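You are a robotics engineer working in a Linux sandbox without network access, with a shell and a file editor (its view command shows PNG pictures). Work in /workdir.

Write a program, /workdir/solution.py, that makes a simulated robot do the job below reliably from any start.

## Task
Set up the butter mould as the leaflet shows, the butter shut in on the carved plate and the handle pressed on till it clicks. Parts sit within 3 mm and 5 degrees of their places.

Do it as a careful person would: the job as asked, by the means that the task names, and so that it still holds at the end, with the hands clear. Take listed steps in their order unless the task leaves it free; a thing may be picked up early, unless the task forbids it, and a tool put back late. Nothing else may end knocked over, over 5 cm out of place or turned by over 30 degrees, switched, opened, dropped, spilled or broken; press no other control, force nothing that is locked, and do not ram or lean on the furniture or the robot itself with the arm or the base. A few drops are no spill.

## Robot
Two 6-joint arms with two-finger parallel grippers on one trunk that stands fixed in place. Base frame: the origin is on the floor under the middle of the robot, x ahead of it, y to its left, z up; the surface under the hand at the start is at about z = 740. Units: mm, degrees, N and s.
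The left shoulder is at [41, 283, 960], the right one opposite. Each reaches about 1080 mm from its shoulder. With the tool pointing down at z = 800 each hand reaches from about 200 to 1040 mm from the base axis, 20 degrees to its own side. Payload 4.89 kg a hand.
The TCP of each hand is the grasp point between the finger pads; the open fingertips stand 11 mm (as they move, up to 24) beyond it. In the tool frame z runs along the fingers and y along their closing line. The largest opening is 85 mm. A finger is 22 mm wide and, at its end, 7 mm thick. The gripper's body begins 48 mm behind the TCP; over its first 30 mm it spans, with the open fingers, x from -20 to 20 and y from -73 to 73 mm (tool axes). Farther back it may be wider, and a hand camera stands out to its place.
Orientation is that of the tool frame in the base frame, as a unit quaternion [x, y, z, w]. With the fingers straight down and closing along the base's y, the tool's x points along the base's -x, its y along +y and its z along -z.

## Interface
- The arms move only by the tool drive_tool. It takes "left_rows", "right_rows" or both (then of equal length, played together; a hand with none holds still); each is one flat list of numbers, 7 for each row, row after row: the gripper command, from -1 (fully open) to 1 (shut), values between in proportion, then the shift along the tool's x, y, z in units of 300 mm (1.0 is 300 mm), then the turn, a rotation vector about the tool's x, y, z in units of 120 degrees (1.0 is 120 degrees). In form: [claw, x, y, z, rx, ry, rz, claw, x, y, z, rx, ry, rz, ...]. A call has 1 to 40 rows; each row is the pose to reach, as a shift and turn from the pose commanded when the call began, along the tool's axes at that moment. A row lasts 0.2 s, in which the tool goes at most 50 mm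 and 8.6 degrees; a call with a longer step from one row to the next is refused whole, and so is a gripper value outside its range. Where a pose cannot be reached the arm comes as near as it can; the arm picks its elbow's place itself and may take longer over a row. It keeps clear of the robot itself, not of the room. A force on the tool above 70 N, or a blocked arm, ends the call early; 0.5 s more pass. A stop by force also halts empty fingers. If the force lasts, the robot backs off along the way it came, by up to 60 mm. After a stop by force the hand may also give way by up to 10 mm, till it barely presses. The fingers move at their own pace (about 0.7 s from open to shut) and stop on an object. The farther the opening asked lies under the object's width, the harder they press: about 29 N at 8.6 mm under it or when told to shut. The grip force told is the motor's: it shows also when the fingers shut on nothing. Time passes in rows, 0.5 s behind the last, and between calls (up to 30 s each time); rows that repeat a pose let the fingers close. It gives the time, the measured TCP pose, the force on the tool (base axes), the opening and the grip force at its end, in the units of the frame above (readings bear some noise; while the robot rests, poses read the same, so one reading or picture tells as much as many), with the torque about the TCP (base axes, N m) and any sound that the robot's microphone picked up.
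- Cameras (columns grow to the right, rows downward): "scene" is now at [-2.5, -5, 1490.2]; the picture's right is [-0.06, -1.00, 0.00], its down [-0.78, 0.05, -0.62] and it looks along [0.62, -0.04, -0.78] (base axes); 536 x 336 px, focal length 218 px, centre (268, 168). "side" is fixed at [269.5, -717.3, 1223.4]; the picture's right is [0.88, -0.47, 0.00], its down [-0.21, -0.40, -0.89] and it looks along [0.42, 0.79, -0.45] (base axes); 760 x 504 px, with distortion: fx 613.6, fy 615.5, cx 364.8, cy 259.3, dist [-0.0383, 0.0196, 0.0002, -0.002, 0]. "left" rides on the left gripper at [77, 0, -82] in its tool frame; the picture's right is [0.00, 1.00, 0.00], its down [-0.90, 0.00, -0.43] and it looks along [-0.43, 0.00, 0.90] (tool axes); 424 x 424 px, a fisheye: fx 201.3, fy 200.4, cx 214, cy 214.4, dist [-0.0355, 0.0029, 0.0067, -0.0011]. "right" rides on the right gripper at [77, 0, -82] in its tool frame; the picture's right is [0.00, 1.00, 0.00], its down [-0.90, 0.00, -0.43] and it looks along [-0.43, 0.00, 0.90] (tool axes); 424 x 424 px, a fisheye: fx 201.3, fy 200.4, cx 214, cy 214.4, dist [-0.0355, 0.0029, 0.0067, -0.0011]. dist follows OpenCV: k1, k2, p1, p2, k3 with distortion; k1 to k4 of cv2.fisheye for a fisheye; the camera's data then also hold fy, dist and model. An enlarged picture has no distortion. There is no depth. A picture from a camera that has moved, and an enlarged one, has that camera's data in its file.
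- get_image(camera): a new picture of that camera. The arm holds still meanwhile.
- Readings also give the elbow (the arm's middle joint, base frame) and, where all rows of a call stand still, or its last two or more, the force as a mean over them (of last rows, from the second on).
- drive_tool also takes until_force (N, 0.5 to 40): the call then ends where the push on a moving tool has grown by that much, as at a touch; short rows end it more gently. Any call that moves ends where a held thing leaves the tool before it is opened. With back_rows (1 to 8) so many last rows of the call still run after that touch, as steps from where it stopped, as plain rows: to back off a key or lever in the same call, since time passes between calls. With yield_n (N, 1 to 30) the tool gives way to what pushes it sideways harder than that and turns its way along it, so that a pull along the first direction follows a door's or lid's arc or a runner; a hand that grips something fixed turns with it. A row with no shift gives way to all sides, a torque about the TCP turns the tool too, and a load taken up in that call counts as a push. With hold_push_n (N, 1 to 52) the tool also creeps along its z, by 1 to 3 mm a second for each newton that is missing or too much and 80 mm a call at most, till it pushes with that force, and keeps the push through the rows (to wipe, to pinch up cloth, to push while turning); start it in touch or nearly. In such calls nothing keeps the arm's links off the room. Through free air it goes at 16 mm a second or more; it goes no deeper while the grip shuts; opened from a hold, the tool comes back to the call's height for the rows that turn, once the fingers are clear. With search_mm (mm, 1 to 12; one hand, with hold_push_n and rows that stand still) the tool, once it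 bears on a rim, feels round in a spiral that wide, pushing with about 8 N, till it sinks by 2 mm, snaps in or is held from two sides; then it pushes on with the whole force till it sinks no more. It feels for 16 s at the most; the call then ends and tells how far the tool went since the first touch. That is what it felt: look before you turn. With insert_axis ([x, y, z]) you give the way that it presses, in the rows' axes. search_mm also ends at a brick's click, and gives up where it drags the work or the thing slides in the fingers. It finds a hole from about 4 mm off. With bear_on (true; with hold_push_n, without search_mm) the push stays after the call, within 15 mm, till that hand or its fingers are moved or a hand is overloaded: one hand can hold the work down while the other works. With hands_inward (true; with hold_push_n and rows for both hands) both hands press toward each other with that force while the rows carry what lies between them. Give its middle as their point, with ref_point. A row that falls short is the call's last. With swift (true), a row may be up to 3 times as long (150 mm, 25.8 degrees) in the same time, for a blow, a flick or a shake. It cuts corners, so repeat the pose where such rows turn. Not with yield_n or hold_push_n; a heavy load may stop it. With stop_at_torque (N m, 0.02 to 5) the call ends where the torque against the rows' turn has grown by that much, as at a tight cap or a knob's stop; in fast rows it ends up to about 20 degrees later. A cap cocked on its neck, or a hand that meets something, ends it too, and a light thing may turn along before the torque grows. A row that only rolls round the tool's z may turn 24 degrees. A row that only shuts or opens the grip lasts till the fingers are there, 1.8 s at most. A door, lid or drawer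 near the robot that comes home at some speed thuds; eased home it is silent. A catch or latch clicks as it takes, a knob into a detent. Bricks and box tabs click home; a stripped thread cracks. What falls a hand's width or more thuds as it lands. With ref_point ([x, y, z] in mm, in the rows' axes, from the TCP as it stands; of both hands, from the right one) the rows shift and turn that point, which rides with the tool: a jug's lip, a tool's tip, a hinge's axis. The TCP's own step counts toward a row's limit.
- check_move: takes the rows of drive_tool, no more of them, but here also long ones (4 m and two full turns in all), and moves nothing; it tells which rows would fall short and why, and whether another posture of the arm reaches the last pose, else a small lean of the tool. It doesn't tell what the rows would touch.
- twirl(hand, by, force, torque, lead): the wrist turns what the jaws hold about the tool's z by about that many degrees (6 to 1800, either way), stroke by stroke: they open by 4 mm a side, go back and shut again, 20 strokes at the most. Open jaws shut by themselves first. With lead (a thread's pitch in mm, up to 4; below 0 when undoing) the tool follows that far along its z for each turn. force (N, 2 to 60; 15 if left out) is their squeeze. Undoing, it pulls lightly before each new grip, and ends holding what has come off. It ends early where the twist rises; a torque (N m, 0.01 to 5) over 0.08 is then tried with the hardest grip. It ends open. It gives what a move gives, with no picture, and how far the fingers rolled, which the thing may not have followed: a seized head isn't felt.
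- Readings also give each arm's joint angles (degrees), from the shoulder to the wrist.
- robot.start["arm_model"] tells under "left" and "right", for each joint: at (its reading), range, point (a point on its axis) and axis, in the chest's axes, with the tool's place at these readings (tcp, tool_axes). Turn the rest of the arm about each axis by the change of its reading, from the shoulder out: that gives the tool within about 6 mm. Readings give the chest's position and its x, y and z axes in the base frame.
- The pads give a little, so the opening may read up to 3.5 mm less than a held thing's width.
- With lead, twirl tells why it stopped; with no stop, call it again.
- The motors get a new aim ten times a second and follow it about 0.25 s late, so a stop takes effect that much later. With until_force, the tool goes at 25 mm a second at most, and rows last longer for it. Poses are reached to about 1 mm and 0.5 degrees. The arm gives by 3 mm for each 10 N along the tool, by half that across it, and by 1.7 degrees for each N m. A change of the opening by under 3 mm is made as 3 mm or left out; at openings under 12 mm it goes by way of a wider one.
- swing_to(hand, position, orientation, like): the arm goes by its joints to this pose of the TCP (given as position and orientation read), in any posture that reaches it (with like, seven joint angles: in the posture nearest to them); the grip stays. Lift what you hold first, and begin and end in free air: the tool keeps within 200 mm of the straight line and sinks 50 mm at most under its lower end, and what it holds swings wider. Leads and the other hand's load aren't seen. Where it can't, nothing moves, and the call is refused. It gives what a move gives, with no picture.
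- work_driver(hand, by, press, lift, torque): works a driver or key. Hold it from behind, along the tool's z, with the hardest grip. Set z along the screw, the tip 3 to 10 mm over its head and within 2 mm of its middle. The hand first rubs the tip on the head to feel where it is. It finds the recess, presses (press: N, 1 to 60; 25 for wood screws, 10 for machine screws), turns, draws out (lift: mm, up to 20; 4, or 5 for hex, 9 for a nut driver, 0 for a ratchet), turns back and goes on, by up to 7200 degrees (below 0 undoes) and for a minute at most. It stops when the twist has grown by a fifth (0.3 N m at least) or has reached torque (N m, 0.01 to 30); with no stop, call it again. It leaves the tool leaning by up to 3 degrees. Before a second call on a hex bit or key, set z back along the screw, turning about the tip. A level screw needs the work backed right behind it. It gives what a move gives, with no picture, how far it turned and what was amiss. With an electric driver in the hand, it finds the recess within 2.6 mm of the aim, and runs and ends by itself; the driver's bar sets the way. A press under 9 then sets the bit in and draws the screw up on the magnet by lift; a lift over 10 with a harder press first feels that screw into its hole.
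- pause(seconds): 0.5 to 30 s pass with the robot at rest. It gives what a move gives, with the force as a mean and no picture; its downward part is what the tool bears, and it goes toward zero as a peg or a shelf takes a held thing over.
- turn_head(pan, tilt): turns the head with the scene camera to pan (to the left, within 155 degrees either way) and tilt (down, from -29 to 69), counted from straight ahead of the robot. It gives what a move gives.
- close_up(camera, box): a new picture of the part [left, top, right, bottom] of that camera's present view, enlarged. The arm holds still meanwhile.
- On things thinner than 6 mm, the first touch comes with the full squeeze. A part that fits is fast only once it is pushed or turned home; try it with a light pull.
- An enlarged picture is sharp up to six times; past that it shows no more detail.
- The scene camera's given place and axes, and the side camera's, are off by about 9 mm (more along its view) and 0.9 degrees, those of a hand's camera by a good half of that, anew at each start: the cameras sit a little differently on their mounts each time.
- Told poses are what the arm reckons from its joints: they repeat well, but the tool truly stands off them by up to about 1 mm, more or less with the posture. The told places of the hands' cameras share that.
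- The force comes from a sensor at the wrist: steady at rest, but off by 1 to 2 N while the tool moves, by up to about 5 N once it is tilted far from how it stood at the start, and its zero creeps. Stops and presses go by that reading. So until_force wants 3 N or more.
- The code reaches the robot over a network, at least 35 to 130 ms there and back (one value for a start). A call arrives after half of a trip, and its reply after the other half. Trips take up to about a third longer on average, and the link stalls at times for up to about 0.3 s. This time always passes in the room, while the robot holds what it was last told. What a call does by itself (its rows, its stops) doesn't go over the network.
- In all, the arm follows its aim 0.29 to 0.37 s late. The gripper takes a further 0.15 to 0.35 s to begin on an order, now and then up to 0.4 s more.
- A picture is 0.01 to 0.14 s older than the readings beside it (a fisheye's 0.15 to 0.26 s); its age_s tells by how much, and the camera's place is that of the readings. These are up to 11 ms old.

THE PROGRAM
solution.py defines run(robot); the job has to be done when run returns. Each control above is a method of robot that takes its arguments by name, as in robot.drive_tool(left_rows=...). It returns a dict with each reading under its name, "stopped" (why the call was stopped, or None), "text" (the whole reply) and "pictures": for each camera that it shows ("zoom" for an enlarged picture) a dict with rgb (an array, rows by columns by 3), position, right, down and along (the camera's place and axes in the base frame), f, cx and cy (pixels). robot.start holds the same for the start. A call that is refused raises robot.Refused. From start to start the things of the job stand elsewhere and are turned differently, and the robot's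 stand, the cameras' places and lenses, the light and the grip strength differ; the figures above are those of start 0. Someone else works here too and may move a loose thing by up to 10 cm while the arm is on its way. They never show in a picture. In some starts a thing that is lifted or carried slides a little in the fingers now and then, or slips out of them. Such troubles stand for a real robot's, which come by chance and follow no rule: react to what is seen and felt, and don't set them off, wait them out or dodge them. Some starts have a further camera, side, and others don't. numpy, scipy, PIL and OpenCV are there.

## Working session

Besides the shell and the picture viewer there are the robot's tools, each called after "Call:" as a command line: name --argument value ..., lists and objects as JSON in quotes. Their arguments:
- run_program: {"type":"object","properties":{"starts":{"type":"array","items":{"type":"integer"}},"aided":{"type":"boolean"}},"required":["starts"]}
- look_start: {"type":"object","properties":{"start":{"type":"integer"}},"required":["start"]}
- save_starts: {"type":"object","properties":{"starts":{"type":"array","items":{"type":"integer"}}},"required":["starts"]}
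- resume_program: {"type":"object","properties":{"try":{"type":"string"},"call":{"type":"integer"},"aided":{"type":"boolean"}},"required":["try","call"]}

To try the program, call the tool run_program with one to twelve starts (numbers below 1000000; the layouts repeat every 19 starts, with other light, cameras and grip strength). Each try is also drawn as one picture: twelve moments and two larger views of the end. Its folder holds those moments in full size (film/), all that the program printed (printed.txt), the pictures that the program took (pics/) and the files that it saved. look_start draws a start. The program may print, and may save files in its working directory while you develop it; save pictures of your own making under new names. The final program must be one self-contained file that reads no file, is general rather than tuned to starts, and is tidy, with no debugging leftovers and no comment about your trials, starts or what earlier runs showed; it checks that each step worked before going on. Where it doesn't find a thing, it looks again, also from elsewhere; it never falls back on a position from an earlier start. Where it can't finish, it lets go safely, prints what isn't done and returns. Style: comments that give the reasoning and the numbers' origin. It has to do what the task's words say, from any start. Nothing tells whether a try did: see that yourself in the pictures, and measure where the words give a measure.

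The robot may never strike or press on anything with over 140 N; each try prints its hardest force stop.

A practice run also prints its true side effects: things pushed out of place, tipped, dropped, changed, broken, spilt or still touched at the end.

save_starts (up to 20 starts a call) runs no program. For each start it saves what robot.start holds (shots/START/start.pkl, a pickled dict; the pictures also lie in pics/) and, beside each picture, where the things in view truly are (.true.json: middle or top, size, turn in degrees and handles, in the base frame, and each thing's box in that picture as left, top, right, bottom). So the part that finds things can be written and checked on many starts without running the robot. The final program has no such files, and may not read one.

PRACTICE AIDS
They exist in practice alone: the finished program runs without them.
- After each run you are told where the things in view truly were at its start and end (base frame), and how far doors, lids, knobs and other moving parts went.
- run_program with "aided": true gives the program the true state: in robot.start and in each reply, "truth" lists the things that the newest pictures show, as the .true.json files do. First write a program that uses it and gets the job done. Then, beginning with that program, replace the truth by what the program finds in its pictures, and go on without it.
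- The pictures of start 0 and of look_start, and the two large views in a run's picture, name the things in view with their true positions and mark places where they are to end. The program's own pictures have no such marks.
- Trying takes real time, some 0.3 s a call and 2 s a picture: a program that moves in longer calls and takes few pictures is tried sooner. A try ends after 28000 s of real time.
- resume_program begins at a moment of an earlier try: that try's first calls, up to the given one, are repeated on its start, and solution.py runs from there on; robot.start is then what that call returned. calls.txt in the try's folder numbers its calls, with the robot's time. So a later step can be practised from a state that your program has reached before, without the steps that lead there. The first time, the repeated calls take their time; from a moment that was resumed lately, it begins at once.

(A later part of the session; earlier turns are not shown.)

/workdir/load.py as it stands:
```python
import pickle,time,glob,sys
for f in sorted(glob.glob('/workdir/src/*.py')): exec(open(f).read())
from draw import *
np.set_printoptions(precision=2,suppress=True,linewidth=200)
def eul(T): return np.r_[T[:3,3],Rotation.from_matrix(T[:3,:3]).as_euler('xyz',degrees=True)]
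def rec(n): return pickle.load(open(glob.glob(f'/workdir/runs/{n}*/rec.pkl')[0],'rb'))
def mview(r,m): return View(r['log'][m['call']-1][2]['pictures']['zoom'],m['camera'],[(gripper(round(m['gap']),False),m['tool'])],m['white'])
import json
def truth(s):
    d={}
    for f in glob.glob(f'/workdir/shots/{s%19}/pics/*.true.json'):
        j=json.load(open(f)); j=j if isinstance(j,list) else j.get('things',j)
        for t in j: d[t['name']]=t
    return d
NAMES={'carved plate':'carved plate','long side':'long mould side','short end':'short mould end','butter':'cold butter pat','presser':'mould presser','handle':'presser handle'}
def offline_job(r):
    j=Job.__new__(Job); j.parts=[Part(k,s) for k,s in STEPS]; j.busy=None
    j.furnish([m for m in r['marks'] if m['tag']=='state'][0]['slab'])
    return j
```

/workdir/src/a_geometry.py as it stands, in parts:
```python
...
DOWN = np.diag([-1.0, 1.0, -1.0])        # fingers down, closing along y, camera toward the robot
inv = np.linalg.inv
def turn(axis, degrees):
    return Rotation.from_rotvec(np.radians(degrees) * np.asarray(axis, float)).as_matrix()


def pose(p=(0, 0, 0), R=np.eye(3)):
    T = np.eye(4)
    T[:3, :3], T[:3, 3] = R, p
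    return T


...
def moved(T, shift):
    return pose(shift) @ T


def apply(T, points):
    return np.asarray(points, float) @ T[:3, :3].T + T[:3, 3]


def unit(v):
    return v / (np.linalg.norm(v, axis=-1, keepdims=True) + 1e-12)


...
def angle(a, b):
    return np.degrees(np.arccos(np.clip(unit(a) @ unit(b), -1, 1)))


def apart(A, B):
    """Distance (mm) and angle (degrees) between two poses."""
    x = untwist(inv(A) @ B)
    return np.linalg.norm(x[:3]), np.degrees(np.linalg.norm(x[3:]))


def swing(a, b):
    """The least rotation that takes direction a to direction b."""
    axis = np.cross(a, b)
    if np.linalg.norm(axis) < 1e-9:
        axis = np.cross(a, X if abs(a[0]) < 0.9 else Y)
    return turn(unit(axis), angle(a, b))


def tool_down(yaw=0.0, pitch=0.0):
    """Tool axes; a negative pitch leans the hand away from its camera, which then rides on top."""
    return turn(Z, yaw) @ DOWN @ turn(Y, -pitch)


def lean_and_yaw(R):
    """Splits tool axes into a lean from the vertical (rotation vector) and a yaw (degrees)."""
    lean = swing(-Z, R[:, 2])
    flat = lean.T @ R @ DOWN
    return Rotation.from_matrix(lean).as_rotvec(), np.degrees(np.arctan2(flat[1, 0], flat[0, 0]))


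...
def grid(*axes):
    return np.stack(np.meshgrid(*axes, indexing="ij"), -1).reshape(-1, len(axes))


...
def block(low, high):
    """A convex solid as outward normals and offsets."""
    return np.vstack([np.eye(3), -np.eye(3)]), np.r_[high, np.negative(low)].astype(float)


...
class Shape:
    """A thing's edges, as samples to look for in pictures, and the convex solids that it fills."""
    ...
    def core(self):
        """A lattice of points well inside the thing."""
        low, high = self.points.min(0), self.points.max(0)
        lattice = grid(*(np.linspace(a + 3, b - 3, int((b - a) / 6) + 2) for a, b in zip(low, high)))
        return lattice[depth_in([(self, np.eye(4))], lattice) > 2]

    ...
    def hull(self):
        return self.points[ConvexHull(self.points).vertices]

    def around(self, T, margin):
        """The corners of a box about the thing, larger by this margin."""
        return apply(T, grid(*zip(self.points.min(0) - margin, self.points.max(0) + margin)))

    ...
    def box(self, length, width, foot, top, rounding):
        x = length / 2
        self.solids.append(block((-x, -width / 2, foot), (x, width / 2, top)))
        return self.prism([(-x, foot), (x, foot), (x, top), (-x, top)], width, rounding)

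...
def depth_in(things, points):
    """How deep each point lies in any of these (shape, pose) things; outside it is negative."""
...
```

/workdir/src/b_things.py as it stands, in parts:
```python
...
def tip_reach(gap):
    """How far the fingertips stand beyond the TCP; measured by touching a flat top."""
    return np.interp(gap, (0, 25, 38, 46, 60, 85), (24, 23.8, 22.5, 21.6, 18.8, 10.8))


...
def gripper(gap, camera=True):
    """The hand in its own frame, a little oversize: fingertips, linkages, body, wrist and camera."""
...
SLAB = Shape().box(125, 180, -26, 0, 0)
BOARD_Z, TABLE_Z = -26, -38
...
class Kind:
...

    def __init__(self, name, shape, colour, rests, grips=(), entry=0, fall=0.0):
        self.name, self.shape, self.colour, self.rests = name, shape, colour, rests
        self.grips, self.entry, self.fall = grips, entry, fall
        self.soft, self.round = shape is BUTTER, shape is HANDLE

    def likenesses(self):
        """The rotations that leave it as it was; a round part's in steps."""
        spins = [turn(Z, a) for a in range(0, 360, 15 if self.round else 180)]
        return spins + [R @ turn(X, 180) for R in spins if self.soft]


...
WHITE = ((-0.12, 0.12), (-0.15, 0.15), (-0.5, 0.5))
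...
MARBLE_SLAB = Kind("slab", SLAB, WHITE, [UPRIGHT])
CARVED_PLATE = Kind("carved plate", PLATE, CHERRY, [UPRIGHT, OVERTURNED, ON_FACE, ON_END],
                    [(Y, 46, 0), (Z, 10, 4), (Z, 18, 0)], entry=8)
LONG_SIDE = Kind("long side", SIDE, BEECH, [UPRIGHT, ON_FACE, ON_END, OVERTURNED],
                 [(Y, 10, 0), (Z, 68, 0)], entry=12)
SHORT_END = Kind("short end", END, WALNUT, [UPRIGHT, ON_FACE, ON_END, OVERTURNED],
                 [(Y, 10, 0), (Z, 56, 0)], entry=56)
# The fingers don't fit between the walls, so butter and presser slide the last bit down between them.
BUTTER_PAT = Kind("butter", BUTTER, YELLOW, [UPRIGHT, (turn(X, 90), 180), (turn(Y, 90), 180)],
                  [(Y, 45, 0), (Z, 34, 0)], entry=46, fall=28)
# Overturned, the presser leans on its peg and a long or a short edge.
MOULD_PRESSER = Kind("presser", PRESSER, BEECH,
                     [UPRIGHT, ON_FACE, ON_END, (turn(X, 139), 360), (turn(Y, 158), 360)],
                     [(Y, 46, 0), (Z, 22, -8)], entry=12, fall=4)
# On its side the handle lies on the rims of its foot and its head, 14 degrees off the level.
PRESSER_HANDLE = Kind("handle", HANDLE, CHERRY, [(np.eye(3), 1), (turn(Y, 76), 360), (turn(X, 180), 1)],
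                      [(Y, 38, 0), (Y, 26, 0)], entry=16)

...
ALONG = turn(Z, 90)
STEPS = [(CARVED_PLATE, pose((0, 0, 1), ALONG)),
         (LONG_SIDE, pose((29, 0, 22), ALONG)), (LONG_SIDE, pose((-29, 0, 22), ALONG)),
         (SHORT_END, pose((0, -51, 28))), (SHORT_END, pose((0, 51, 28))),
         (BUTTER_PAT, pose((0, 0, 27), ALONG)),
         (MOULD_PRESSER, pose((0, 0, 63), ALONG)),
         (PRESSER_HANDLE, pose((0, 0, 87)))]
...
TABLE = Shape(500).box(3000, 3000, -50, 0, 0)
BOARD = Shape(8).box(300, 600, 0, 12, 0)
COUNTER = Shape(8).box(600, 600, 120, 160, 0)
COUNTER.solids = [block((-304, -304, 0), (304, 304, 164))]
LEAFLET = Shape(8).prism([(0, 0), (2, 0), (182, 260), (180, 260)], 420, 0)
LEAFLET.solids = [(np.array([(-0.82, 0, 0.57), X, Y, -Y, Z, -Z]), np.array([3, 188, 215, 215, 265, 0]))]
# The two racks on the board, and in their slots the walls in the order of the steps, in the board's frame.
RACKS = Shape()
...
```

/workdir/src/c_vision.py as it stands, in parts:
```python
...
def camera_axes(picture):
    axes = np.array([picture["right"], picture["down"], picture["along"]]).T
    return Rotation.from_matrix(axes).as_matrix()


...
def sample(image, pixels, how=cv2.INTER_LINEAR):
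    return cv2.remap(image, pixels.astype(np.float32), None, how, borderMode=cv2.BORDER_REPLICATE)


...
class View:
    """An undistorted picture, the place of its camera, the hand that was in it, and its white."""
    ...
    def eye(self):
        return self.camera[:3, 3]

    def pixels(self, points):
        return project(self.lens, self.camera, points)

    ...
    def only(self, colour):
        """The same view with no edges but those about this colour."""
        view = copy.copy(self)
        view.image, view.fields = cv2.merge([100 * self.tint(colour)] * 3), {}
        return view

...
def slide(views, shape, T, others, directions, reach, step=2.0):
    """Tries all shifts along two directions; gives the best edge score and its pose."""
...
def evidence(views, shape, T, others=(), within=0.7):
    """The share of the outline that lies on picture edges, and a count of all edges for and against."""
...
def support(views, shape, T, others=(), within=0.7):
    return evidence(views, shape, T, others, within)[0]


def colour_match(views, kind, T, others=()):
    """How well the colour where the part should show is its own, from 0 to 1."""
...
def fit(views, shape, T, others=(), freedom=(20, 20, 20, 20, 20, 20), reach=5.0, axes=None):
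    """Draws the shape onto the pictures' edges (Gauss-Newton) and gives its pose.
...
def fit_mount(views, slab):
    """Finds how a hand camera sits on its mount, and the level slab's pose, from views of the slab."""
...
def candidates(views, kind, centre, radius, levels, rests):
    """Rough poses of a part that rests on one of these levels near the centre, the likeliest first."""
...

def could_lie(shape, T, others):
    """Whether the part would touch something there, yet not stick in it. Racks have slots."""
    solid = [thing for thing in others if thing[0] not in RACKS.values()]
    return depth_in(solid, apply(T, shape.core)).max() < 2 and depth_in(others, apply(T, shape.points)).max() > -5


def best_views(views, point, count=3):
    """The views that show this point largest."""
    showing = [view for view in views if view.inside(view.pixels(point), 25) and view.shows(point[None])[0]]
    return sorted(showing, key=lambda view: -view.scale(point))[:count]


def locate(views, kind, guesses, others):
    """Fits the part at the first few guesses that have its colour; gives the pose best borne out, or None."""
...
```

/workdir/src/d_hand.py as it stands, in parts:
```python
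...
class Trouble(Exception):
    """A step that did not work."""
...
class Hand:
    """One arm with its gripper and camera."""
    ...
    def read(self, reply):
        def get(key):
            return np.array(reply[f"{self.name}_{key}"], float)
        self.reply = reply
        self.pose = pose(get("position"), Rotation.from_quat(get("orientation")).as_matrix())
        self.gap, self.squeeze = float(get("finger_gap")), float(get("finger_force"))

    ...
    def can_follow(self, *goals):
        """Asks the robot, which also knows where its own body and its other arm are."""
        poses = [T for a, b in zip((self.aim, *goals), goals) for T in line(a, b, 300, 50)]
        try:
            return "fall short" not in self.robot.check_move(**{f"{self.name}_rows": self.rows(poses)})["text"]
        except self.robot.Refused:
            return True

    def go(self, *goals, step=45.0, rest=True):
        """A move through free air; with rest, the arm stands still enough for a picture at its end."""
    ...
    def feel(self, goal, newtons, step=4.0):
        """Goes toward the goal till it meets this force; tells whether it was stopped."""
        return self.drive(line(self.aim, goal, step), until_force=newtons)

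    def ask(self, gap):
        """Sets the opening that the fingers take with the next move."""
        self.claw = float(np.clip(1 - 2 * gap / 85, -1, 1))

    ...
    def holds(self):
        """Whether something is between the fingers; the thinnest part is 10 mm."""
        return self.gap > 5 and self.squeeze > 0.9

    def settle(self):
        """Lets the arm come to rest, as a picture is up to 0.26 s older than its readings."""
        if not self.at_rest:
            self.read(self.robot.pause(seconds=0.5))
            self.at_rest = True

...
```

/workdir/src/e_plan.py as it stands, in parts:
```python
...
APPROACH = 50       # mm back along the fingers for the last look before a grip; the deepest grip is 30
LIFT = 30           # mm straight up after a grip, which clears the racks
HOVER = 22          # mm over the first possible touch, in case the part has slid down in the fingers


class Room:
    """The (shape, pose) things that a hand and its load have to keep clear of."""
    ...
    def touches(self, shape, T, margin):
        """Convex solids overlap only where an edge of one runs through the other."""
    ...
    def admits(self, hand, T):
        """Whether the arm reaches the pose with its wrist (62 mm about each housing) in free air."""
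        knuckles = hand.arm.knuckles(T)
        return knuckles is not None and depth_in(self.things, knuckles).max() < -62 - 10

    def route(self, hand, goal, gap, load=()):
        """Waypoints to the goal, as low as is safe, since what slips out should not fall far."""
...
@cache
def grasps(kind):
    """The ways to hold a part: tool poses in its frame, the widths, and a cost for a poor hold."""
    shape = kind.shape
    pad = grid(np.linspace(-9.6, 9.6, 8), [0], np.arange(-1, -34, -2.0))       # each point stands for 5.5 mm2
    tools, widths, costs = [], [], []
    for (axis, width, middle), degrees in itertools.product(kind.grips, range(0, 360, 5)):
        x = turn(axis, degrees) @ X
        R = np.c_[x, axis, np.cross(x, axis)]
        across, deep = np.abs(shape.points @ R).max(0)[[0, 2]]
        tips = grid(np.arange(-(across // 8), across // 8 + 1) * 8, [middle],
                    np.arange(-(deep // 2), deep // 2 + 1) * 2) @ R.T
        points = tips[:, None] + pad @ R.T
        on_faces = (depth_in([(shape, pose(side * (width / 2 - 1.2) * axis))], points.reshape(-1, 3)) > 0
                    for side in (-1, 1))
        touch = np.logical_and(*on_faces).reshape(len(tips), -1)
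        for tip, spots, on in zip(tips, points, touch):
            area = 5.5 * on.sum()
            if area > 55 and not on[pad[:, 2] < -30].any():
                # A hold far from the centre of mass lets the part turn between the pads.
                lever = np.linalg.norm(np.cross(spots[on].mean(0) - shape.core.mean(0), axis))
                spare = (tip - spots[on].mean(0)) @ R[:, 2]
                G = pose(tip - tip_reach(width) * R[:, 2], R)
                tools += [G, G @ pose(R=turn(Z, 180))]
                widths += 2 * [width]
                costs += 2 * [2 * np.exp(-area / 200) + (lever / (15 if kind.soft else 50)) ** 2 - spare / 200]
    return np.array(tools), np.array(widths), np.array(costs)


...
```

View /workdir/v/a.png

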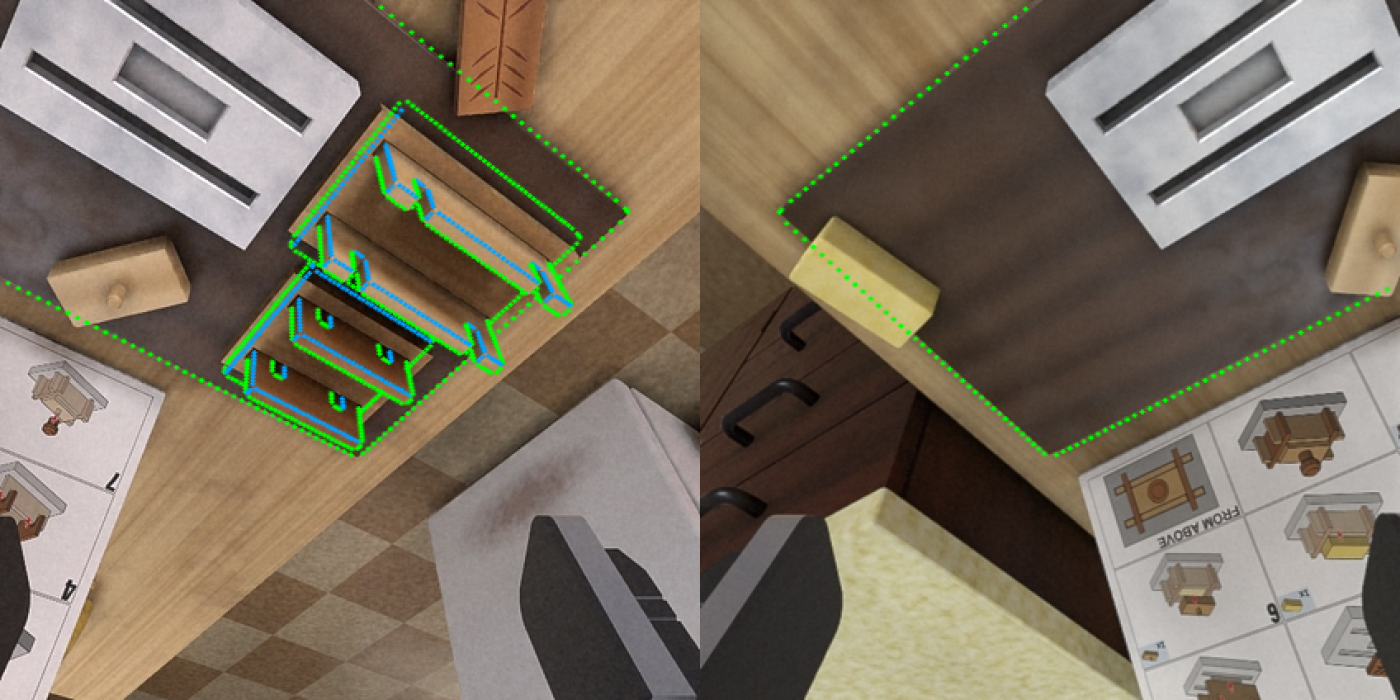

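```bash
cd /workdir && python3 - <<'E'
p='src/b_things.py'; s=open(p).read()
a=s.index('# The two racks on the board')
s=s[:a]+'''# In the board's frame: its two racks, and in their slots the walls in the order of the steps.
RACKS = {Shape().box(108, 172, 12, 24, 0): pose((-60, 200, 0)), Shape().box(108, 126, 12, 24, 0): pose((65, 200, 0))}
SLOTS = [pose((x, 200, 12 + z), ALONG) for x, z in ((-30, 34), (-90, 34), (35, 28), (95, 28))]
'''
s=s.replace('''COUNTER = Shape(8).box(600, 600, 120, 160, 0)
COUNTER.solids = [block((-304, -304, 0), (304, 304, 164))]
''','''COUNTER = Shape(8).box(608, 608, 0, 164, 0)
''')
open(p,'w').write(s)

p='src/c_vision.py'; s=open(p).read()
a=s.index('def could_lie('); b=s.index('def best_views(')
s=s[:a]+'''def could_lie(shape, T, others):
    """Whether the part would touch something there, yet not stick in it. Slab and racks have slots."""
    solid = [thing for thing in others if thing[0] not in (SLAB, *RACKS)]
    return (np.mean(depth_in(solid, apply(T, shape.core)) > 2) < 0.08
            and depth_in(others, apply(T, shape.points)).max() > -5)


'''+s[b:]
open(p,'w').write(s)

p='src/e_plan.py'; s=open(p).read()
a=s.index('@cache\ndef grasps(')
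s=s[:a]+'''@cache
def grasps(kind, grip):
    """The ways to hold a part by one pair of faces: tool poses in its frame, and a cost for a poor hold."""
    shape, (axis, width, middle) = kind.shape, grip
    axis = np.eye(3)["xyz".index(axis)]
    plane, span = np.array([X, np.cross(X, axis)]), np.arange(-150, 151)
    faces = [depth_in([(shape, np.eye(4))], grid(span, span) @ plane + (middle + side * (width / 2 - 1.2)) * axis) > 0
             for side in (-1, 1)]
    faces = np.logical_and(*faces).reshape(len(span), -1)
    pad = grid(np.linspace(-9.6, 9.6, 8), [0], np.arange(-1, -34, -2.0))       # each point stands for 5.5 mm2
    tools, costs = [], []
    for degrees in range(0, 360, 6):
        x = turn(axis, degrees) @ X
        R = np.c_[x, axis, np.cross(x, axis)]
        across, _, deep = np.abs(shape.points @ R).max(0)
        tips = grid(np.arange(-(across // 9), across // 9 + 1) * 9, [middle],
                    np.arange(-(deep // 2), deep // 2 + 1) * 2) @ R.T
        cells = np.round((tips[:, None] + pad @ R.T) @ plane.T).astype(int) - span[0]
        touch = faces[cells[..., 0], cells[..., 1]]
        good = (touch.sum(1) > 10) & ~touch[:, pad[:, 2] < -30].any(1)
        tips, touch = tips[good], touch[good]
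        contact = touch @ pad / touch.sum(1)[:, None]
        # A hold far from the centre of mass lets the part turn between the pads.
        lever = np.linalg.norm(np.cross(tips + contact @ R.T - shape.core.mean(0), axis), axis=1)
        cost = 2 * np.exp(-5.5 * touch.sum(1) / 200) + (lever / (15 if kind.soft else 50)) ** 2 + contact[:, 2] / 200
        for flip in (np.eye(3), turn(Z, 180)):
            tools += [pose(tip - tip_reach(width) * R[:, 2], R @ flip) for tip in tips]
            costs += list(cost)
    return np.array(tools), np.array(costs)


def steps_to_upright(kind, up):
    """How many times a part with this side up has to be set down before it stands as in the mould.

    The fingers can't span its length, so it is only ever turned about y or z, a quarter at a time."""
    if (abs(up[2]) if kind.soft else up[2]) > 0.75:
        return 0
    return 1 if (up[2] > -0.5 if kind.round else abs(up[0]) > 0.75) else 2


def resting_side(kind, up):
    """The side that comes up when a part held with this side up is let go on a flat top."""
    return max(((rest @ R)[2] for rest, _ in kind.rests for R in kind.likenesses()), key=lambda side: side @ up)


def backed(T, distance):
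    return T @ pose((0, 0, -distance))


def yaw_of(T):
    return lean_and_yaw(T[:3, :3])[1]


@dataclass
class Transfer:
    """One pick and place: to the seat, or else to a free spot, to turn the part over or fetch it nearer."""
    hand: Hand
    to_seat: bool
    pick: np.ndarray     # the tool's pose
    held: np.ndarray     # the part's pose in the tool's frame
    up: np.ndarray       # the side of the part that is to end up on top
    roll: float          # degrees by which the pads meet the part askew
    width: float         # of the part between the pads, once they lie flat on it
    span: float          # of the part along the closing line, as it lies
    opening: int


class Planner:
    """Finds the cheapest transfers that take a part at pose T to its seat, or a step toward that."""

    def __init__(self, kind, T, seat, room, spots):
        self.kind, self.T, self.seat, self.room, self.spots = kind, T, seat, room, spots

    def aims(self, up):
        """(to the seat or not, the side to end on top, the cost of the steps still to come)."""
        kind, steps = self.kind, steps_to_upright(self.kind, up)
        sides = [Z, resting_side(kind, X), resting_side(kind, -X)] + ([] if kind.round else [-Z])
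        return ([(True, side, 0) for side in ([Z, -Z] if kind.soft else [Z])]
                + [(False, side, 2.5 + 2.5 * steps_to_upright(kind, side))
                   for side in sides if steps_to_upright(kind, side) < steps]
                + [(False, resting_side(kind, up), 3.5 + 2.5 * steps)])

    def options(self):
        """(cost, the part's pose, the tool's in its frame, width, roll, aim), the cheapest first."""
        kind, found = self.kind, []
        variants = [(self.T @ pose(R=spin), 0, grip) for grip in kind.grips
                    for spin in (kind.likenesses() if kind.round else [np.eye(3)])]
        if not kind.round:
            # At the end of the arm's reach the pads may have to meet the part askew: good for a fetch only.
            variants += [(self.T, roll, kind.grips[0]) for roll in range(-32, 33, 8) if roll]
        for T, roll, grip in variants:
            tools, poor = grasps(kind, grip)
            tools = tools.copy()
            tools[:, :3] = Rotation.from_rotvec(np.radians(roll) * tools[:, :3, 0]).as_matrix() @ tools[:, :3]

            def lean(up, spare):
                """The tool's lean with this side of the part up; endless where it reaches far under the part."""
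                local = up @ tools[:, :3]
                lowest = local[:, 3] + (local[:, :3] @ gripper(grip[1]).hull.T).min(1)
                clear = (lowest > (kind.shape.points @ up).min() + spare) & (np.abs(local[:, 1]) < 0.6)
                return np.where(clear, np.degrees(np.arccos(np.clip(-local[:, 2], -1, 1))), np.inf)

            picking = lean(T[2, :3], -8)
            # With the camera toward the robot the wrist is in the middle of its range.
            base = poor + abs(roll) / 10 + 0.5 * (picking / 30) ** 2 + 0.15 * tools[:, :3, 0] @ T[0, :3]
            for to_seat, up, extra in self.aims(T[2, :3])[-1 if roll else 0:]:
                placing = lean(up, CLEARANCE)
                cost = base + extra + (1.5 if to_seat else 0.3) * (placing / 30) ** 2
                usable = (picking < 63) & (placing < (41 if to_seat else 63))
                found += [(cost[i], T, tools[i], grip[1], roll, to_seat, up) for i in np.flatnonzero(usable)]
        return sorted(found, key=lambda option: option[0])

    def fall(self, place, width, most):
        """How far above its place the fingers have to stop, to open freely; None if that is too far."""
        def free(T):
            return not any(self.room.touches(gripper(round(width) + wider), backed(T, d), CLEARANCE)
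                           for wider, d in ((0, 0), (RELEASE, 0), (RELEASE, 25)))

        if free(moved(place, most * Z)):
            return next(rise for rise in range(most + 1) if free(moved(place, rise * Z)))
        return None

    def goals(self, hand, to_seat, up, held, width, start, slack=0):
        """Poses of the part in which the hand that holds it so can set it down; the handiest first."""
        kind, G = self.kind, inv(held)
        if to_seat:
            groups = [[T for T in (self.seat @ pose(R=R) for R in kind.likenesses()) if T[2, :3] @ up > 0.9]]
        else:
            foot = (kind.shape.points @ up).min()
            groups = ([pose(spot - foot * Z, turn(Z, a) @ swing(up, Z)) for a in range(0, 360, 30)]
                      for spot in self.spots)
        for group in groups:
            for T in sorted(group, key=lambda T: abs(yaw_of(T @ G)) + 0.6 * abs(yaw_of(T @ G) - yaw_of(start))):
                if (self.fall(T @ G, width, to_seat * kind.fall + slack) is not None
                        and all(self.room.admits(hand, moved(T @ G, rise * Z))
                                for rise in (to_seat * kind.fall, to_seat * kind.entry + HOVER))):
                    yield T

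    def transfers(self, hands):
        shape = self.kind.shape
        itself = Room([(shape, self.T)])
        for _, T, G, width, roll, to_seat, up in self.options():
            pick, span = T @ G, round(np.ptp(shape.points @ G[:3, 1])) if roll else width
            able = [hand for hand in hands
                    if all(self.room.admits(hand, U) for U in (pick, backed(pick, APPROACH), moved(pick, LIFT * Z)))]
            if not able or self.room.touches(gripper(span), pick, CLEARANCE):
                continue
            openings = (opening for opening in (min(85, span + 24), span + 10) if span + 10 <= opening <= 85
                        and not any(self.room.touches(gripper(opening), backed(pick, d), 1.5) for d in (0, 25, 50)))
            opening = next(openings, None)
            if opening is None or itself.touches(gripper(span + 2), pick, -0.5):
                continue
            for hand in able:
                if next(self.goals(hand, to_seat, up, inv(G), width, pick), None) is not None:
                    yield Transfer(hand, to_seat, pick, inv(G), up, roll, width, span, opening)
'''
s=s.replace('''HOVER = 22          # mm over the first possible touch, in case the part has slid down in the fingers
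''','''HOVER = 22          # mm over the first possible touch, in case the part has slid down in the fingers
CLEARANCE = 1.5     # mm between the fingers and what is not to be gripped; the arm is true to about 1
RELEASE = 14        # mm by which the fingers open to let go
''')
open(p,'w').write(s)

p='src/b_things.py'; s=open(p).read()
s=s.replace('[(Y, 46, 0), (Z, 10, 4), (Z, 18, 0)]','[("y", 46, 0), ("z", 10, 4), ("z", 18, 0)]').replace('[(Y, 10, 0), (Z, 68, 0)]','[("y", 10, 0), ("z", 68, 0)]').replace('[(Y, 10, 0), (Z, 56, 0)]','[("y", 10, 0), ("z", 56, 0)]').replace('[(Y, 45, 0), (Z, 34, 0)]','[("y", 45, 0), ("z", 34, 0)]').replace('[(Y, 46, 0), (Z, 22, -8)]','[("y", 46, 0), ("z", 22, -8)]').replace('[(Y, 38, 0), (Y, 26, 0)]','[("y", 38, 0), ("y", 26, 0)]')
s=s.replace('entry=0, fall=0.0','entry=0, fall=0')
open(p,'w').write(s)
E
cat > t11.py <<'E'
exec(open('load.py').read())
for k in (CARVED_PLATE,LONG_SIDE,SHORT_END,BUTTER_PAT,MOULD_PRESSER,PRESSER_HANDLE):
    for g in k.grips:
        t=time.time(); a,b=grasps(k,g); print(k.name,g,len(a),round(time.time()-t,2),b.min().round(2) if len(b) else None)
E
python3 t11.py
```

```text
carved plate ('y', 46, 0) 8796 1.01 0.42
carved plate ('z', 10, 4) 13904 0.9 0.02
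carved plate ('z', 18, 0) 9808 1.0 0.05
long side ('y', 10, 0) 21812 2.26 0.11
long side ('z', 68, 0) 13032 1.15 0.41
short end ('y', 10, 0) 16276 1.05 0.04
short end ('z', 56, 0) 8728 0.53 0.34
butter ('y', 45, 0) 12512 0.6 0.0
butter ('z', 34, 0) 13632 0.67 0.22
presser ('y', 46, 0) 11526 0.67 0.09
presser ('z', 22, -8) 13904 0.92 0.02
handle ('y', 38, 0) 3216 1.0 0.95
handle ('y', 26, 0) 6666 0.9 0.11
```

```bash
cd /workdir && cat > src/f_job.py <<'E'


# ---------------------------------------------------------------- knowing where things are

@dataclass(eq=False)
class Part:
    kind: Kind
    seat: np.ndarray             # in the slab's frame
    T: np.ndarray = None         # where it was last seen
    done: bool = False


def square(centre, radius):
    return centre + grid((-radius, radius), (-radius, radius), (0,))


class Workplace:
    """The two hands and what is known of the things on the table."""

    def __init__(self, robot):
        self.robot = robot
        self.hands = [Hand(robot, "left"), Hand(robot, "right")]
        self.parts = [Part(kind, seat) for kind, seat in STEPS]
        self.slab, self.fixed, self.busy = None, {}, None

    def things(self, without=None):
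        parts = [(part.kind.shape, part.T) for part in self.parts if part.T is not None and part is not without]
        return list(self.fixed.items()) + parts

    def travel(self, hand, goal, part=None, held=None):
        """Takes the hand to the goal, with the part that it holds, once the other hand is out of the way."""
        if self.busy not in (None, hand):
            self.park(self.busy)
        self.busy = hand
        gap = round(max(hand.gap, 42.5 * (1 - hand.claw)))
        way = Room(self.things(part)).route(hand, goal, gap, [(part.kind.shape, held)] if part else [])
        hand.go(*way, step=25 if part and part.kind.soft else 45)

    def park(self, hand):
        """High up before its own shoulder, a hand is clear of the table and of the other arm's work."""
        self.busy = None
        self.travel(hand, pose((450, hand.side * 400, 1100), DOWN))
        self.busy = None

    def hands_for(self, point):
        """Both hands, the one on that side first; in the middle the one that is already out."""
        return sorted(self.hands, key=lambda hand: -hand.side * point[1] - 150 * (hand is self.busy))

    def look(self, centre, radius, bearings, hands=None):
        """Pictures of the square about the centre, from above and from each of these bearings."""
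        room, views = Room(self.things()), []
        for bearing in bearings:
            # 15 degrees of pitch swing the fingers out of the picture; more of it lengthens the reach.
            for rise, yaw, pitch, hand in itertools.product((0, 50, 110), (bearing, bearing / 3), (15, 30),
                                                            hands or self.hands_for(centre)):
                R = tool_down(yaw, pitch)
                eye = centre + (140 + radius + rise) * (turn(Z, yaw) @ (-np.tan(np.radians(pitch + 13)), 0, 1))
                T = pose(eye - R @ hand.mount[:3, 3], R)
                if room.admits(hand, T) and not room.touches(gripper(85), T, 25):
                    hand.ask(85)
                    self.travel(hand, T)
                    views.append(hand.view(square(centre, radius + 25)))
                    break
        return views

    # ---- the slab and the cameras

    def slab_guesses(self):
        """Where the slab may be by the head camera; if it isn't there, the head looks about."""
        for head in (None, (0, 55), (30, 50), (-30, 50)):
            if head:
                self.robot.turn_head(pan=head[0], tilt=head[1])
            picture = self.robot.get_image(camera="scene")["pictures"]["scene"]
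            view = View(picture, pose(picture["position"], camera_axes(picture)))
            # The table is at about 740, and the slab lies on a board of 12 mm.
            yield from candidates([view], MARBLE_SLAB, (650, 0), 450, [752], MARBLE_SLAB.rests)[:2]

    def find_slab(self):
        """Finds the slab, and by it how each hand's camera sits on its mount and what it takes for white."""
        for guess in self.slab_guesses():
            views = [view.only(WHITE) for view in self.look(guess[:3, 3], 160, (0,))]
            for rough in candidates(views, MARBLE_SLAB, guess[:3, 3], 80, [752], MARBLE_SLAB.rests)[:1]:
                rough = rough if rough[0, 0] > 0 else rough @ pose(R=turn(Z, 180))
                slab = fit(views, SLAB, rough, freedom=(10, 10, 10, 0.5, 0.5, 5), reach=25)
                if support(views, SLAB, slab, within=3) > 0.5:
                    yaw = np.degrees(np.arctan2(slab[1, 0], slab[0, 0]))
                    self.furnish(pose((*slab[:2, 3], rough[2, 3]), turn(Z, yaw)))
                    if all(self.calibrate(hand) for hand in sorted(self.hands, key=lambda h: h is not self.busy)):
                        return
        raise Trouble("the slab was not found")

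    def calibrate(self, hand):
        """Three yaws part the camera's shift from its tilt. Over the slab, its flanks can't mislead the fit."""
        views = []
        for yaw, pitch, height in ((75 * hand.side, -25, 190), (0, 12, 160), (-75 * hand.side, 12, 180)):
            R = tool_down(yaw, pitch)
            eye = self.slab[:3, 3] + (-30, -40 * np.sin(np.radians(yaw)), height)
            self.travel(hand, pose(eye - R @ hand.told_mount[:3, 3], R))
            views.append(hand.view(SLAB.around(self.slab, 20), hand.told_mount))
        error, slab = fit_mount(views, self.slab)
        if support(views, SLAB, slab) < 0.8:
            return False
        marble = apply(slab, grid((-50, 50), np.arange(-80, 81, 4), (0,)))
        hand.white = np.median(np.vstack([sample(view.rgb, view.pixels(marble)[None])[0] for view in views]), 0)
        hand.mount, hand.slab = hand.told_mount @ error, slab
        self.furnish(slab)
        return True

    def furnish(self, slab):
        """The slab and the room that is to be kept free about it, till board and leaflet have been seen."""
        self.slab = slab
        self.fixed = {shape: slab @ pose(place) for shape, place in (
            (SLAB, (0, 0, 0)), (TABLE, (0, 0, TABLE_Z)), (BOARD, (50, 0, TABLE_Z)),
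            (LEAFLET, (270, 0, TABLE_Z)), (COUNTER, (370, -628, TABLE_Z)))}

    def sight_slab(self, hand, views, others):
        """Each posture has its own error of about 1 mm, so a part is set against the slab in the same pictures."""
        others = [thing for thing in others if thing[0] is not SLAB]
        slab = fit(views, SLAB, hand.slab, others, freedom=(3, 3, 0.5, 0.05, 0.05, 1), reach=4)
        slab = slab if support(views, SLAB, slab, others) > 0.5 else hand.slab
        for part in self.parts:
            if part.done:
                part.T = slab @ inv(self.slab) @ part.T
        self.slab = self.fixed[SLAB] = slab

    # ---- the parts

    def survey(self, bearings):
        """Pictures of the table's four quarters, each by the hand on its side."""
        views = []
        for hand in sorted(self.hands, key=lambda hand: hand is not self.busy):
            for x, order in ((-150, 1), (100, -1)):
                views += self.look(apply(self.slab, (x, hand.side * 150, BOARD_Z)), 165, bearings[::order], [hand])
        return views

    def take_stock(self):
        """Where everything is, roughly; the parts are looked at closely when their turn comes."""
        views = self.survey(BEARINGS)
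        for shape, reach, yaws in ((BOARD, 60, (-3, 0, 3)), (LEAFLET, 110, range(-12, 13, 3))):
            _, T = max((slide(views, shape, self.fixed[shape] @ pose(R=turn(Z, yaw)), (), (X, Y), reach, 5)
                        for yaw in yaws), key=lambda pair: pair[0])
            T = fit(views, shape, T, freedom=(9, 9, 0.1, 0.02, 0.02, 3), reach=6)
            if support(views, shape, T, within=2.5) > 0.35:
                self.fixed[shape] = T
        self.fixed.update({rack: self.fixed[BOARD] @ T for rack, T in RACKS.items()})
        walls = [part for part in self.parts if part.kind in (LONG_SIDE, SHORT_END)]
        for part, slot in zip(walls, SLOTS):
            part.T = self.fixed[BOARD] @ slot
        for part in self.parts:
            if part not in walls:
                guesses = self.guesses(part, views, self.slab[:3, 3], 330, (TABLE_Z, BOARD_Z), part.kind.rests)
                part.T = locate(views, part.kind, guesses, self.things(part))

    def guesses(self, part, views, centre, radius, levels, rests):
        return candidates(views, part.kind, centre, radius, self.slab[2, 3] + np.array(levels), rests)

    def inspect(self, part, rough, bearings, rests):
        """Looks closely at where the part should be; tells whether it is there."""
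        kind, others = part.kind, self.things(part)
        part.T = rough
        views = self.look(rough[:3, 3], np.linalg.norm(kind.shape.points, axis=1).max(), bearings)
        part.T = None
        foot = apply(rough, kind.shape.points)[:, 2].min() - self.slab[2, 3]
        levels = [level for level in LEVELS if abs(level - foot) < 15] or [foot]
        T = locate(views, kind, [rough] + self.guesses(part, views, rough[:3, 3], 25, levels, rests), others)
        if T is None or support(views, kind.shape, T, others) < 0.62:
            return False
        if kind.round:
            # Its spin can't be seen; the grips count on a level y axis.
            y = unit(np.cross(Z + 1e-3 * X, T[:3, 2]))
            T = pose(T[:3, 3], np.c_[np.cross(y, T[:3, 2]), y, T[:3, 2]])
        if np.linalg.norm((T - self.slab)[:2, 3]) < 70:
            self.sight_slab(self.busy, views, others + [(kind.shape, T)])
        part.T = T
        return True

    def find(self, part):
        """Looks at the part closely. If it is not where it was: around there, then over the whole table."""
        kind, last, wrong = part.kind, part.T, []
        if last is not None and could_lie(kind.shape, last, self.things(part)):
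            if self.inspect(part, last, BEARINGS, kind.rests):
                return
        part.T = None
        leaning = [(turn(Y, b) @ turn(X, a), 360) for a in range(0, 360, 45) for b in (0, 45) if b or a % 90]
        for bearings, rests in ((BEARINGS, kind.rests), ((-75, 0, 75), kind.rests + leaning)):
            for near in (True, False)[last is None:]:
                if near:
                    centre = np.r_[last[:2, 3], self.slab[2, 3] + BOARD_Z]
                    views = self.look(centre, 150, bearings)
                    guesses = self.guesses(part, views, centre, 150, LEVELS, rests)
                else:
                    views = self.survey(bearings)
                    guesses = self.guesses(part, views, self.slab[:3, 3], 330, LEVELS[:3], rests)
                for _ in range(2):
                    guesses = [T for T in guesses if all(np.linalg.norm((T - U)[:2, 3]) > 15 for U in wrong)]
                    rough = locate(views, kind, guesses, self.things(part))
                    if rough is None:
                        break
                    if self.inspect(part, rough, bearings, rests):
                        return
                    wrong.append(rough)
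            wrong.clear()
        raise Trouble(f"the {kind.name} was not found")

    def free_spots(self, part):
        """Level places with room for the hand about them, the roomiest and nearest first."""
        spots = apply(self.slab, grid(np.arange(-260, 150, 30), np.arange(-230, 231, 30), (BOARD_Z - 1,)))
        outside = (np.abs(apply(inv(self.fixed[BOARD]), spots)[:, :2]) - (150, 300)).max(1)
        spots[:, 2] += np.where(outside < 0, 1, 1 + TABLE_Z - BOARD_Z)
        others = [apply(T, shape.points) for shape, T in self.things(part) if shape not in (TABLE, BOARD)]
        room = cKDTree(np.vstack(others)[:, :2]).query(spots[:, :2])[0]
        room = np.minimum(room, np.abs(outside) + 30)
        # At 600 mm from the robot the hand can lean every way.
        cost = (np.maximum(130 - room, 0) * 4 + np.abs(np.linalg.norm(spots[:, :2], axis=1) - 600)
                + 0.3 * np.linalg.norm(spots - part.T[:3, 3], axis=1))
        return [spots[i] for i in np.argsort(cost) if room[i] > 80][:8]
E
cat > src/g_work.py <<'E'


# ---------------------------------------------------------------- the job

class Job(Workplace):
    """Puts the parts in their seats, in the leaflet's order."""

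    def seat_of(self, part):
        """In the base frame. The presser has 1 mm of play, and the handle has to follow it."""
        if part.kind is PRESSER_HANDLE:
            presser = self.parts[self.parts.index(part) - 1]
            return moved(self.slab @ part.seat, (presser.T - self.slab @ presser.seat)[:3, 3] * (1, 1, 0))
        return self.slab @ part.seat

    def in_seat(self, part, T, higher=0.0):
        """Within the task's 3 mm and 5 degrees, less a little for what the pictures may be off."""
        error = inv(self.slab @ part.seat) @ T
        degrees = (angle(error[:3, 2], Z) if part.kind.round
                   else min(apart(error, pose(R=R))[1] for R in part.kind.likenesses()))
        return np.linalg.norm(error[:2, 3]) < 2.5 and -2.8 < error[2, 3] < 2.8 + higher and degrees < 4

    def planner(self, part):
        return Planner(part.kind, part.T, self.seat_of(part), Room(self.things(part)), self.free_spots(part))

    def plan(self, part):
        for transfer in itertools.islice(self.planner(part).transfers(self.hands_for(part.T[:3, 3])), 40):
            if self.busy not in (None, transfer.hand):
                self.park(self.busy)
            if transfer.hand.can_follow(moved(transfer.pick, 2 * LIFT * Z), backed(transfer.pick, APPROACH),
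                                        transfer.pick):
                return transfer
        raise Trouble(f"there is no way to take the {part.kind.name}")

    # ---- taking

    def pick_up(self, part, transfer):
        hand, kind, others = transfer.hand, part.kind, self.things(part)
        hand.ask(transfer.opening)
        self.travel(hand, backed(transfer.pick, APPROACH))
        # The last look is by the hand that grips, and shows whether the part has been moved meanwhile.
        views = [hand.view(kind.shape.around(part.T, 10))]
        T = fit(views, kind.shape, part.T, others, freedom=(2, 2, 1, 1, 1, 1.5), reach=4, axes=np.eye(3))
        if support(views, kind.shape, T, others) < 0.5 or colour_match(views, kind, T, others) < 0.4:
            raise Trouble(f"the {kind.name} is no longer where it was")
        part.T, pick = T, T @ inv(transfer.held)
        hand.go(backed(pick, APPROACH - 10), rest=False)
        if hand.feel(pick, 8):
            if apart(hand.pose, pick)[0] > 3:
                raise Trouble(f"the fingers met something on their way to the {kind.name}")
            hand.go(backed(hand.aim, 3), rest=False)
        if kind.soft:
            hand.grip_softly(transfer.width, transfer.span)
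        else:
            hand.grip(0)
        if not hand.holds() or not transfer.width - 4.5 < hand.gap < transfer.span + 3:
            raise Trouble(f"the fingers did not close on the {kind.name} as they should")
        hand.load = part
        hand.go(moved(hand.aim, LIFT * Z), step=12)

    def sight_load(self, hand, held, roll=0):
        """The part's pose in the tool's frame. Between the pads it can only slide and turn in their plane."""
        part = hand.load
        shape, others = part.kind.shape, self.things(part)
        views = [hand.view(shape.around(hand.pose @ held, 15))]
        tool = hand.pose
        starts = (tool @ pose(R=turn(Y, pitch)) @ pose(held[:3, 3], turn(X, share * roll) @ held[:3, :3])
                  for pitch in (0, -8, 8, -18, 18) for share in ((0, 0.5, 1) if roll else (0,)))
        slid = sorted((slide(views, shape, T, others, tool[:3, [0, 2]].T, 14) for T in starts), key=lambda pair: -pair[0])
        freedom = (5, 3, 5, 10, 6, 3) if roll else (5, 0.7, 5, 1, 6, 1)
        fits = [fit(views, shape, T, others, freedom, 3, tool[:3, :3]) for T in (tool @ held, *(T for _, T in slid[:3]))]
        T = max(fits, key=lambda T: evidence(views, shape, T, others)[1])
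        part.T = T
        if not hand.holds() or support(views, shape, T, others) < 0.45:
            raise Trouble(f"the {part.kind.name} is not in the fingers as it was")
        return inv(tool) @ T

    # ---- setting down

    def carry(self, part, transfer):
        hand, planner = transfer.hand, self.planner(part)
        held = self.sight_load(hand, transfer.held, transfer.roll)
        # A part that sits worse in the fingers than was planned is set down, to be taken afresh.
        for to_seat, up in ((transfer.to_seat, transfer.up), (False, transfer.up)):
            goal = next(planner.goals(hand, to_seat, up, held, hand.gap, hand.aim, slack=SLACK), None)
            if goal is not None:
                self.travel(hand, moved(goal @ inv(held), (to_seat * part.kind.entry + HOVER) * Z), part, held)
                held = self.sight_load(hand, held, transfer.roll and 0.1)
                return self.insert(hand, goal, held) if to_seat else self.set_down(hand, goal, held)
        raise Trouble(f"there is no place to set the {part.kind.name} down")

    def set_down(self, hand, goal, held):
        """Butter would be dented by a push that the wrist can feel, so it goes by sight alone."""
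        part = hand.load
        fall = self.planner(part).fall(goal @ inv(held), hand.gap, 2 * SLACK) or 0
        hand.go(moved(goal @ inv(held), (fall + 10) * Z), step=15, rest=False)
        hand.feel(moved(goal @ inv(held), (fall + (0.5 if part.kind.soft else -3)) * Z), 4, step=3)
        part.T = goal
        hand.let_go()

    def insert(self, hand, goal, held):
        """Lowers the part into its seat by sight, and tries again from just above if it stops short."""
        part, kind = hand.load, hand.load.kind
        way_round = inv(self.seat_of(part)) @ goal

        def sight(held):
            self.sight_slab(hand, [hand.view(SLAB.around(self.slab, 6))], self.things())
            return self.seat_of(part) @ way_round @ inv(held)

        hand.go(moved(sight(held), (kind.entry + 5) * Z), step=15)
        # The slots and chamfers catch a part from 2 mm off, so the nudges cover errors of twice that.
        for nudge in ((0, 0, 0), (0, 0, 0), (1.5, 1.5, 0), (-1.5, -1.5, 0), (1.5, -1.5, 0), (-1.5, 1.5, 0)):
            held = self.sight_load(hand, held)
            place = moved(sight(held), nudge)
            fall = self.planner(part).fall(place, hand.gap, kind.fall + SLACK)
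            if fall is None:
                break
            hand.go(moved(place, (kind.entry + 3) * Z), step=15, rest=False)
            hand.feel(moved(place, (fall or -2.5) * Z), 4 if kind.fall or kind.round else 10, step=3)
            held = self.sight_load(hand, held)
            sight(held)
            if self.in_seat(part, part.T, higher=fall + 1.5):
                part.T = self.seat_of(part) @ way_round
                return hand.let_go()
            hand.go(moved(hand.aim, max(0, (place - hand.pose)[2, 3] + kind.entry + 5) * Z), step=15)
        raise Trouble(f"the {kind.name} did not go into its seat")

    def recover(self):
        """After a trouble: sets down what is still held, and takes the hand up into free air."""
        hand = self.busy
        if hand is None:
            return
        hand.settle()
        part = hand.load
        if part is not None and hand.holds():
            held = inv(hand.pose) @ part.T
            ...

    # ---- the whole

    def put_in(self, part):
        """Looks, takes and sets down, as often as it takes for the part to be seen in its seat."""
        for _ in range(ROUNDS):
            self.find(part)
            if self.in_seat(part, part.T, higher=1.5 * part.kind.round):
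                part.done = True
                return
            try:
                transfer = self.plan(part)
                self.pick_up(part, transfer)
                self.carry(part, transfer)
            except Trouble as trouble:
                print(f"Trying again: {trouble}.")
                self.recover()
        raise Trouble(f"the {part.kind.name} is not in its seat")
E
```

```text
(no output)
```

```bash
cd /workdir && cat exp4.py; grep -n "42.4\|47" exp1.py | head; grep -h "heard\|left the tool" runs/0*/printed.txt | cut -c1-220 | sed 's/\[[0-9]*\]//' | sort | uniq -c | sort -rn | head -12
```

```text
def job(robot):
    import pickle; now=robot.start; robot.start=pickle.load(open('/workdir/runs/012_start0/rec.pkl','rb'))['start']; h=Hand(robot,'right'); h.claw=1.0; h.read(now); h.aim=h.pose
    h.mount=h.told_mount@pose((-1.73,1.9,-2.21),Rotation.from_euler('xyz',(.8,.38,.23),degrees=True).as_matrix())
    z0=h.pose[2,3]; P=pose((585,-50,831),turn(Z,90))
    def show(tag):
        f=h.force; z=h.pose[2,3]-z0
        v=h.view(around(PRESSER,P,12)); T=fit([v],PRESSER,P,[(HANDLE.solids,moved(P,(0,0,25)))],(.5,.5,4,1,1,2),3)
        print(tag,round(z,1),f,h.force,eul(T)[2].round(2),[robot.truth[n][-1]['centre'][2] for n in ('mould presser','presser handle') if n in robot.truth])
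    h.feel(moved(h.aim,(0,0,-26)),30,step=5); h.settle(); show('near')
    PUSH
    show('push')
    h.drive([moved(h.aim,(0,0,3))]*2); h.grip(55); h.settle(); show('open'); h.go(moved(h.aim,(0,0,45)),step=15,rest=True)
72:        st=h.feel(T@G,8,step=5); [h.grip(g) for g in ((47,42.4,42.4) if shape is BUTTER else (0,))]; print(' grip',st,h.gap,h.force,h.reply[h.name+'_finger_force'])
      6     heard: snap
      2     stopped in row 1 (right hand): the held thing left the tool; the commanded pose is now the measured one
      1 <run_path>.Trouble: the right hand was stopped on its way: stopped in row 8 (right hand): the held thing left the tool; the commanded pose is now the measured one
      1 <run_path>.Trouble: the right hand was stopped on its way: stopped in row 3 (right hand): the held thing left the tool; the commanded pose is now the measured one
      1   trouble the left hand was stopped on its way: stopped in row 10 (left hand): the held thing left the tool; the commanded pose is now the measured one 0.0 [0.5 0.4 0. ]
      1     stopped in row 8 (right hand): the held thing left the tool; the commanded pose is now the measured one
      1     stopped in row 3 (right hand): the held thing left the tool; the commanded pose is now the measured one
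      1     heard: thud | stopped in row 10 (left hand): the held thing left the tool; the commanded pose is now the measured one
      1     heard: snap | stopped in row 8 (right hand): the force on the tool changed by as much as was asked; the commanded pose now lies on the row's line, as far along as the tool got
```

```bash
cd /workdir && cat /tmp/e.py 2>/dev/null | sed -n 10,22p; ls runs | tr '\n' ' '; grep -n "feel\|drive" runs/020*/solution.py 2>/dev/null | tail -8; tail -12 runs/020*/printed.txt | cut -c1-260; tail -8 runs/020*/calls.txt | cut -c1-300
```

```text
    h.grip(55); h.go(moved(h.aim,(0,0,32)),step=15); h.grip(0)
    h.feel(moved(h.aim,(0,0,-16)),3,step=2); h.settle(); print('touch',h.force,h.pose[2,3]-24,h.aim[2,3]-h.pose[2,3]); A=h.pose; h.aim=h.aim
    for d in (18,21):
        h.drive([moved(A,(0,0,-d))]*2+[moved(A,(0,0,1))]*3); t=h.reply['text']; show('jab %d'%d)
        if 'snap' in t: break
    h.go(moved(h.aim,(0,0,15)),step=15,rest=True)
    show('push')
    h.drive([moved(h.aim,(0,0,3))]*2); h.grip(55); h.settle(); show('open'); h.go(moved(h.aim,(0,0,45)),step=15,rest=True)
002_start0 003_start0 004_start0 005_start0 006_start0 007_start0 008_start0 008_start2 008_start3 008_start6 009_start3 010_start6 011_start6 012_start0 013_start0 014_start0 015_start0 016_start0 017_start0 018_start0 019_start0 020_start0 021_start1 021_start5 512:        if self.drive(poses + poses[-1:] * (3 if rest else 0)):
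523:    def feel(self, goal, newtons, step=4.0):
525:        return self.drive(line(self.aim, goal, step), until_force=newtons)
529:        self.drive([self.aim])
572:    h.feel(moved(h.aim,(0,0,-26)),30,step=5); h.settle(); show('near')
574:    h.feel(moved(h.aim,(0,0,-16)),3,step=2); h.settle(); print('touch',h.force,h.pose[2,3]-24,h.aim[2,3]-h.pose[2,3]); A=h.pose; h.aim=h.aim
576:        h.drive([moved(A,(0,0,-d))]*2+[moved(A,(0,0,1))]*3); t=h.reply['text']; show('jab %d'%d)
580:    h.drive([moved(h.aim,(0,0,3))]*2); h.grip(55); h.settle(); show('open'); h.go(moved(h.aim,(0,0,45)),step=15,rest=True)
near -25.7 [0.2 0.8 0.6] [0.2 0.8 0.6] 830.93 [831.0, 859.0]
   [7] stopped in row 8 (right hand): the force on the tool changed by as much as was asked; the commanded pose now lies on the row's line, as far along as the tool got
touch [0.2 0.8 1.8] 876.7 -0.40000000000009095
   [9] heard: snap
jab 18 -5.7 [0.6 0.6 0.3] [0.4 0.8 0. ] 830.26 [831.0, 855.0]
push 9.1 [0.8 0.6 0. ] [0.8 0.6 0. ] 829.18 [831.0, 855.0]
open 12.2 [ 0.1  1.1 -0.4] [ 0.1  1.1 -0.4] 829.17 [831.0, 855.0]
169 293.8 s close_up
170 295.5 s drive_tool
171 295.6 s close_up
172 296.9 s drive_tool
173 298.6 s drive_tool
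174 299.8 s pause
175 299.9 s close_up
176 301.9 s drive_tool
```

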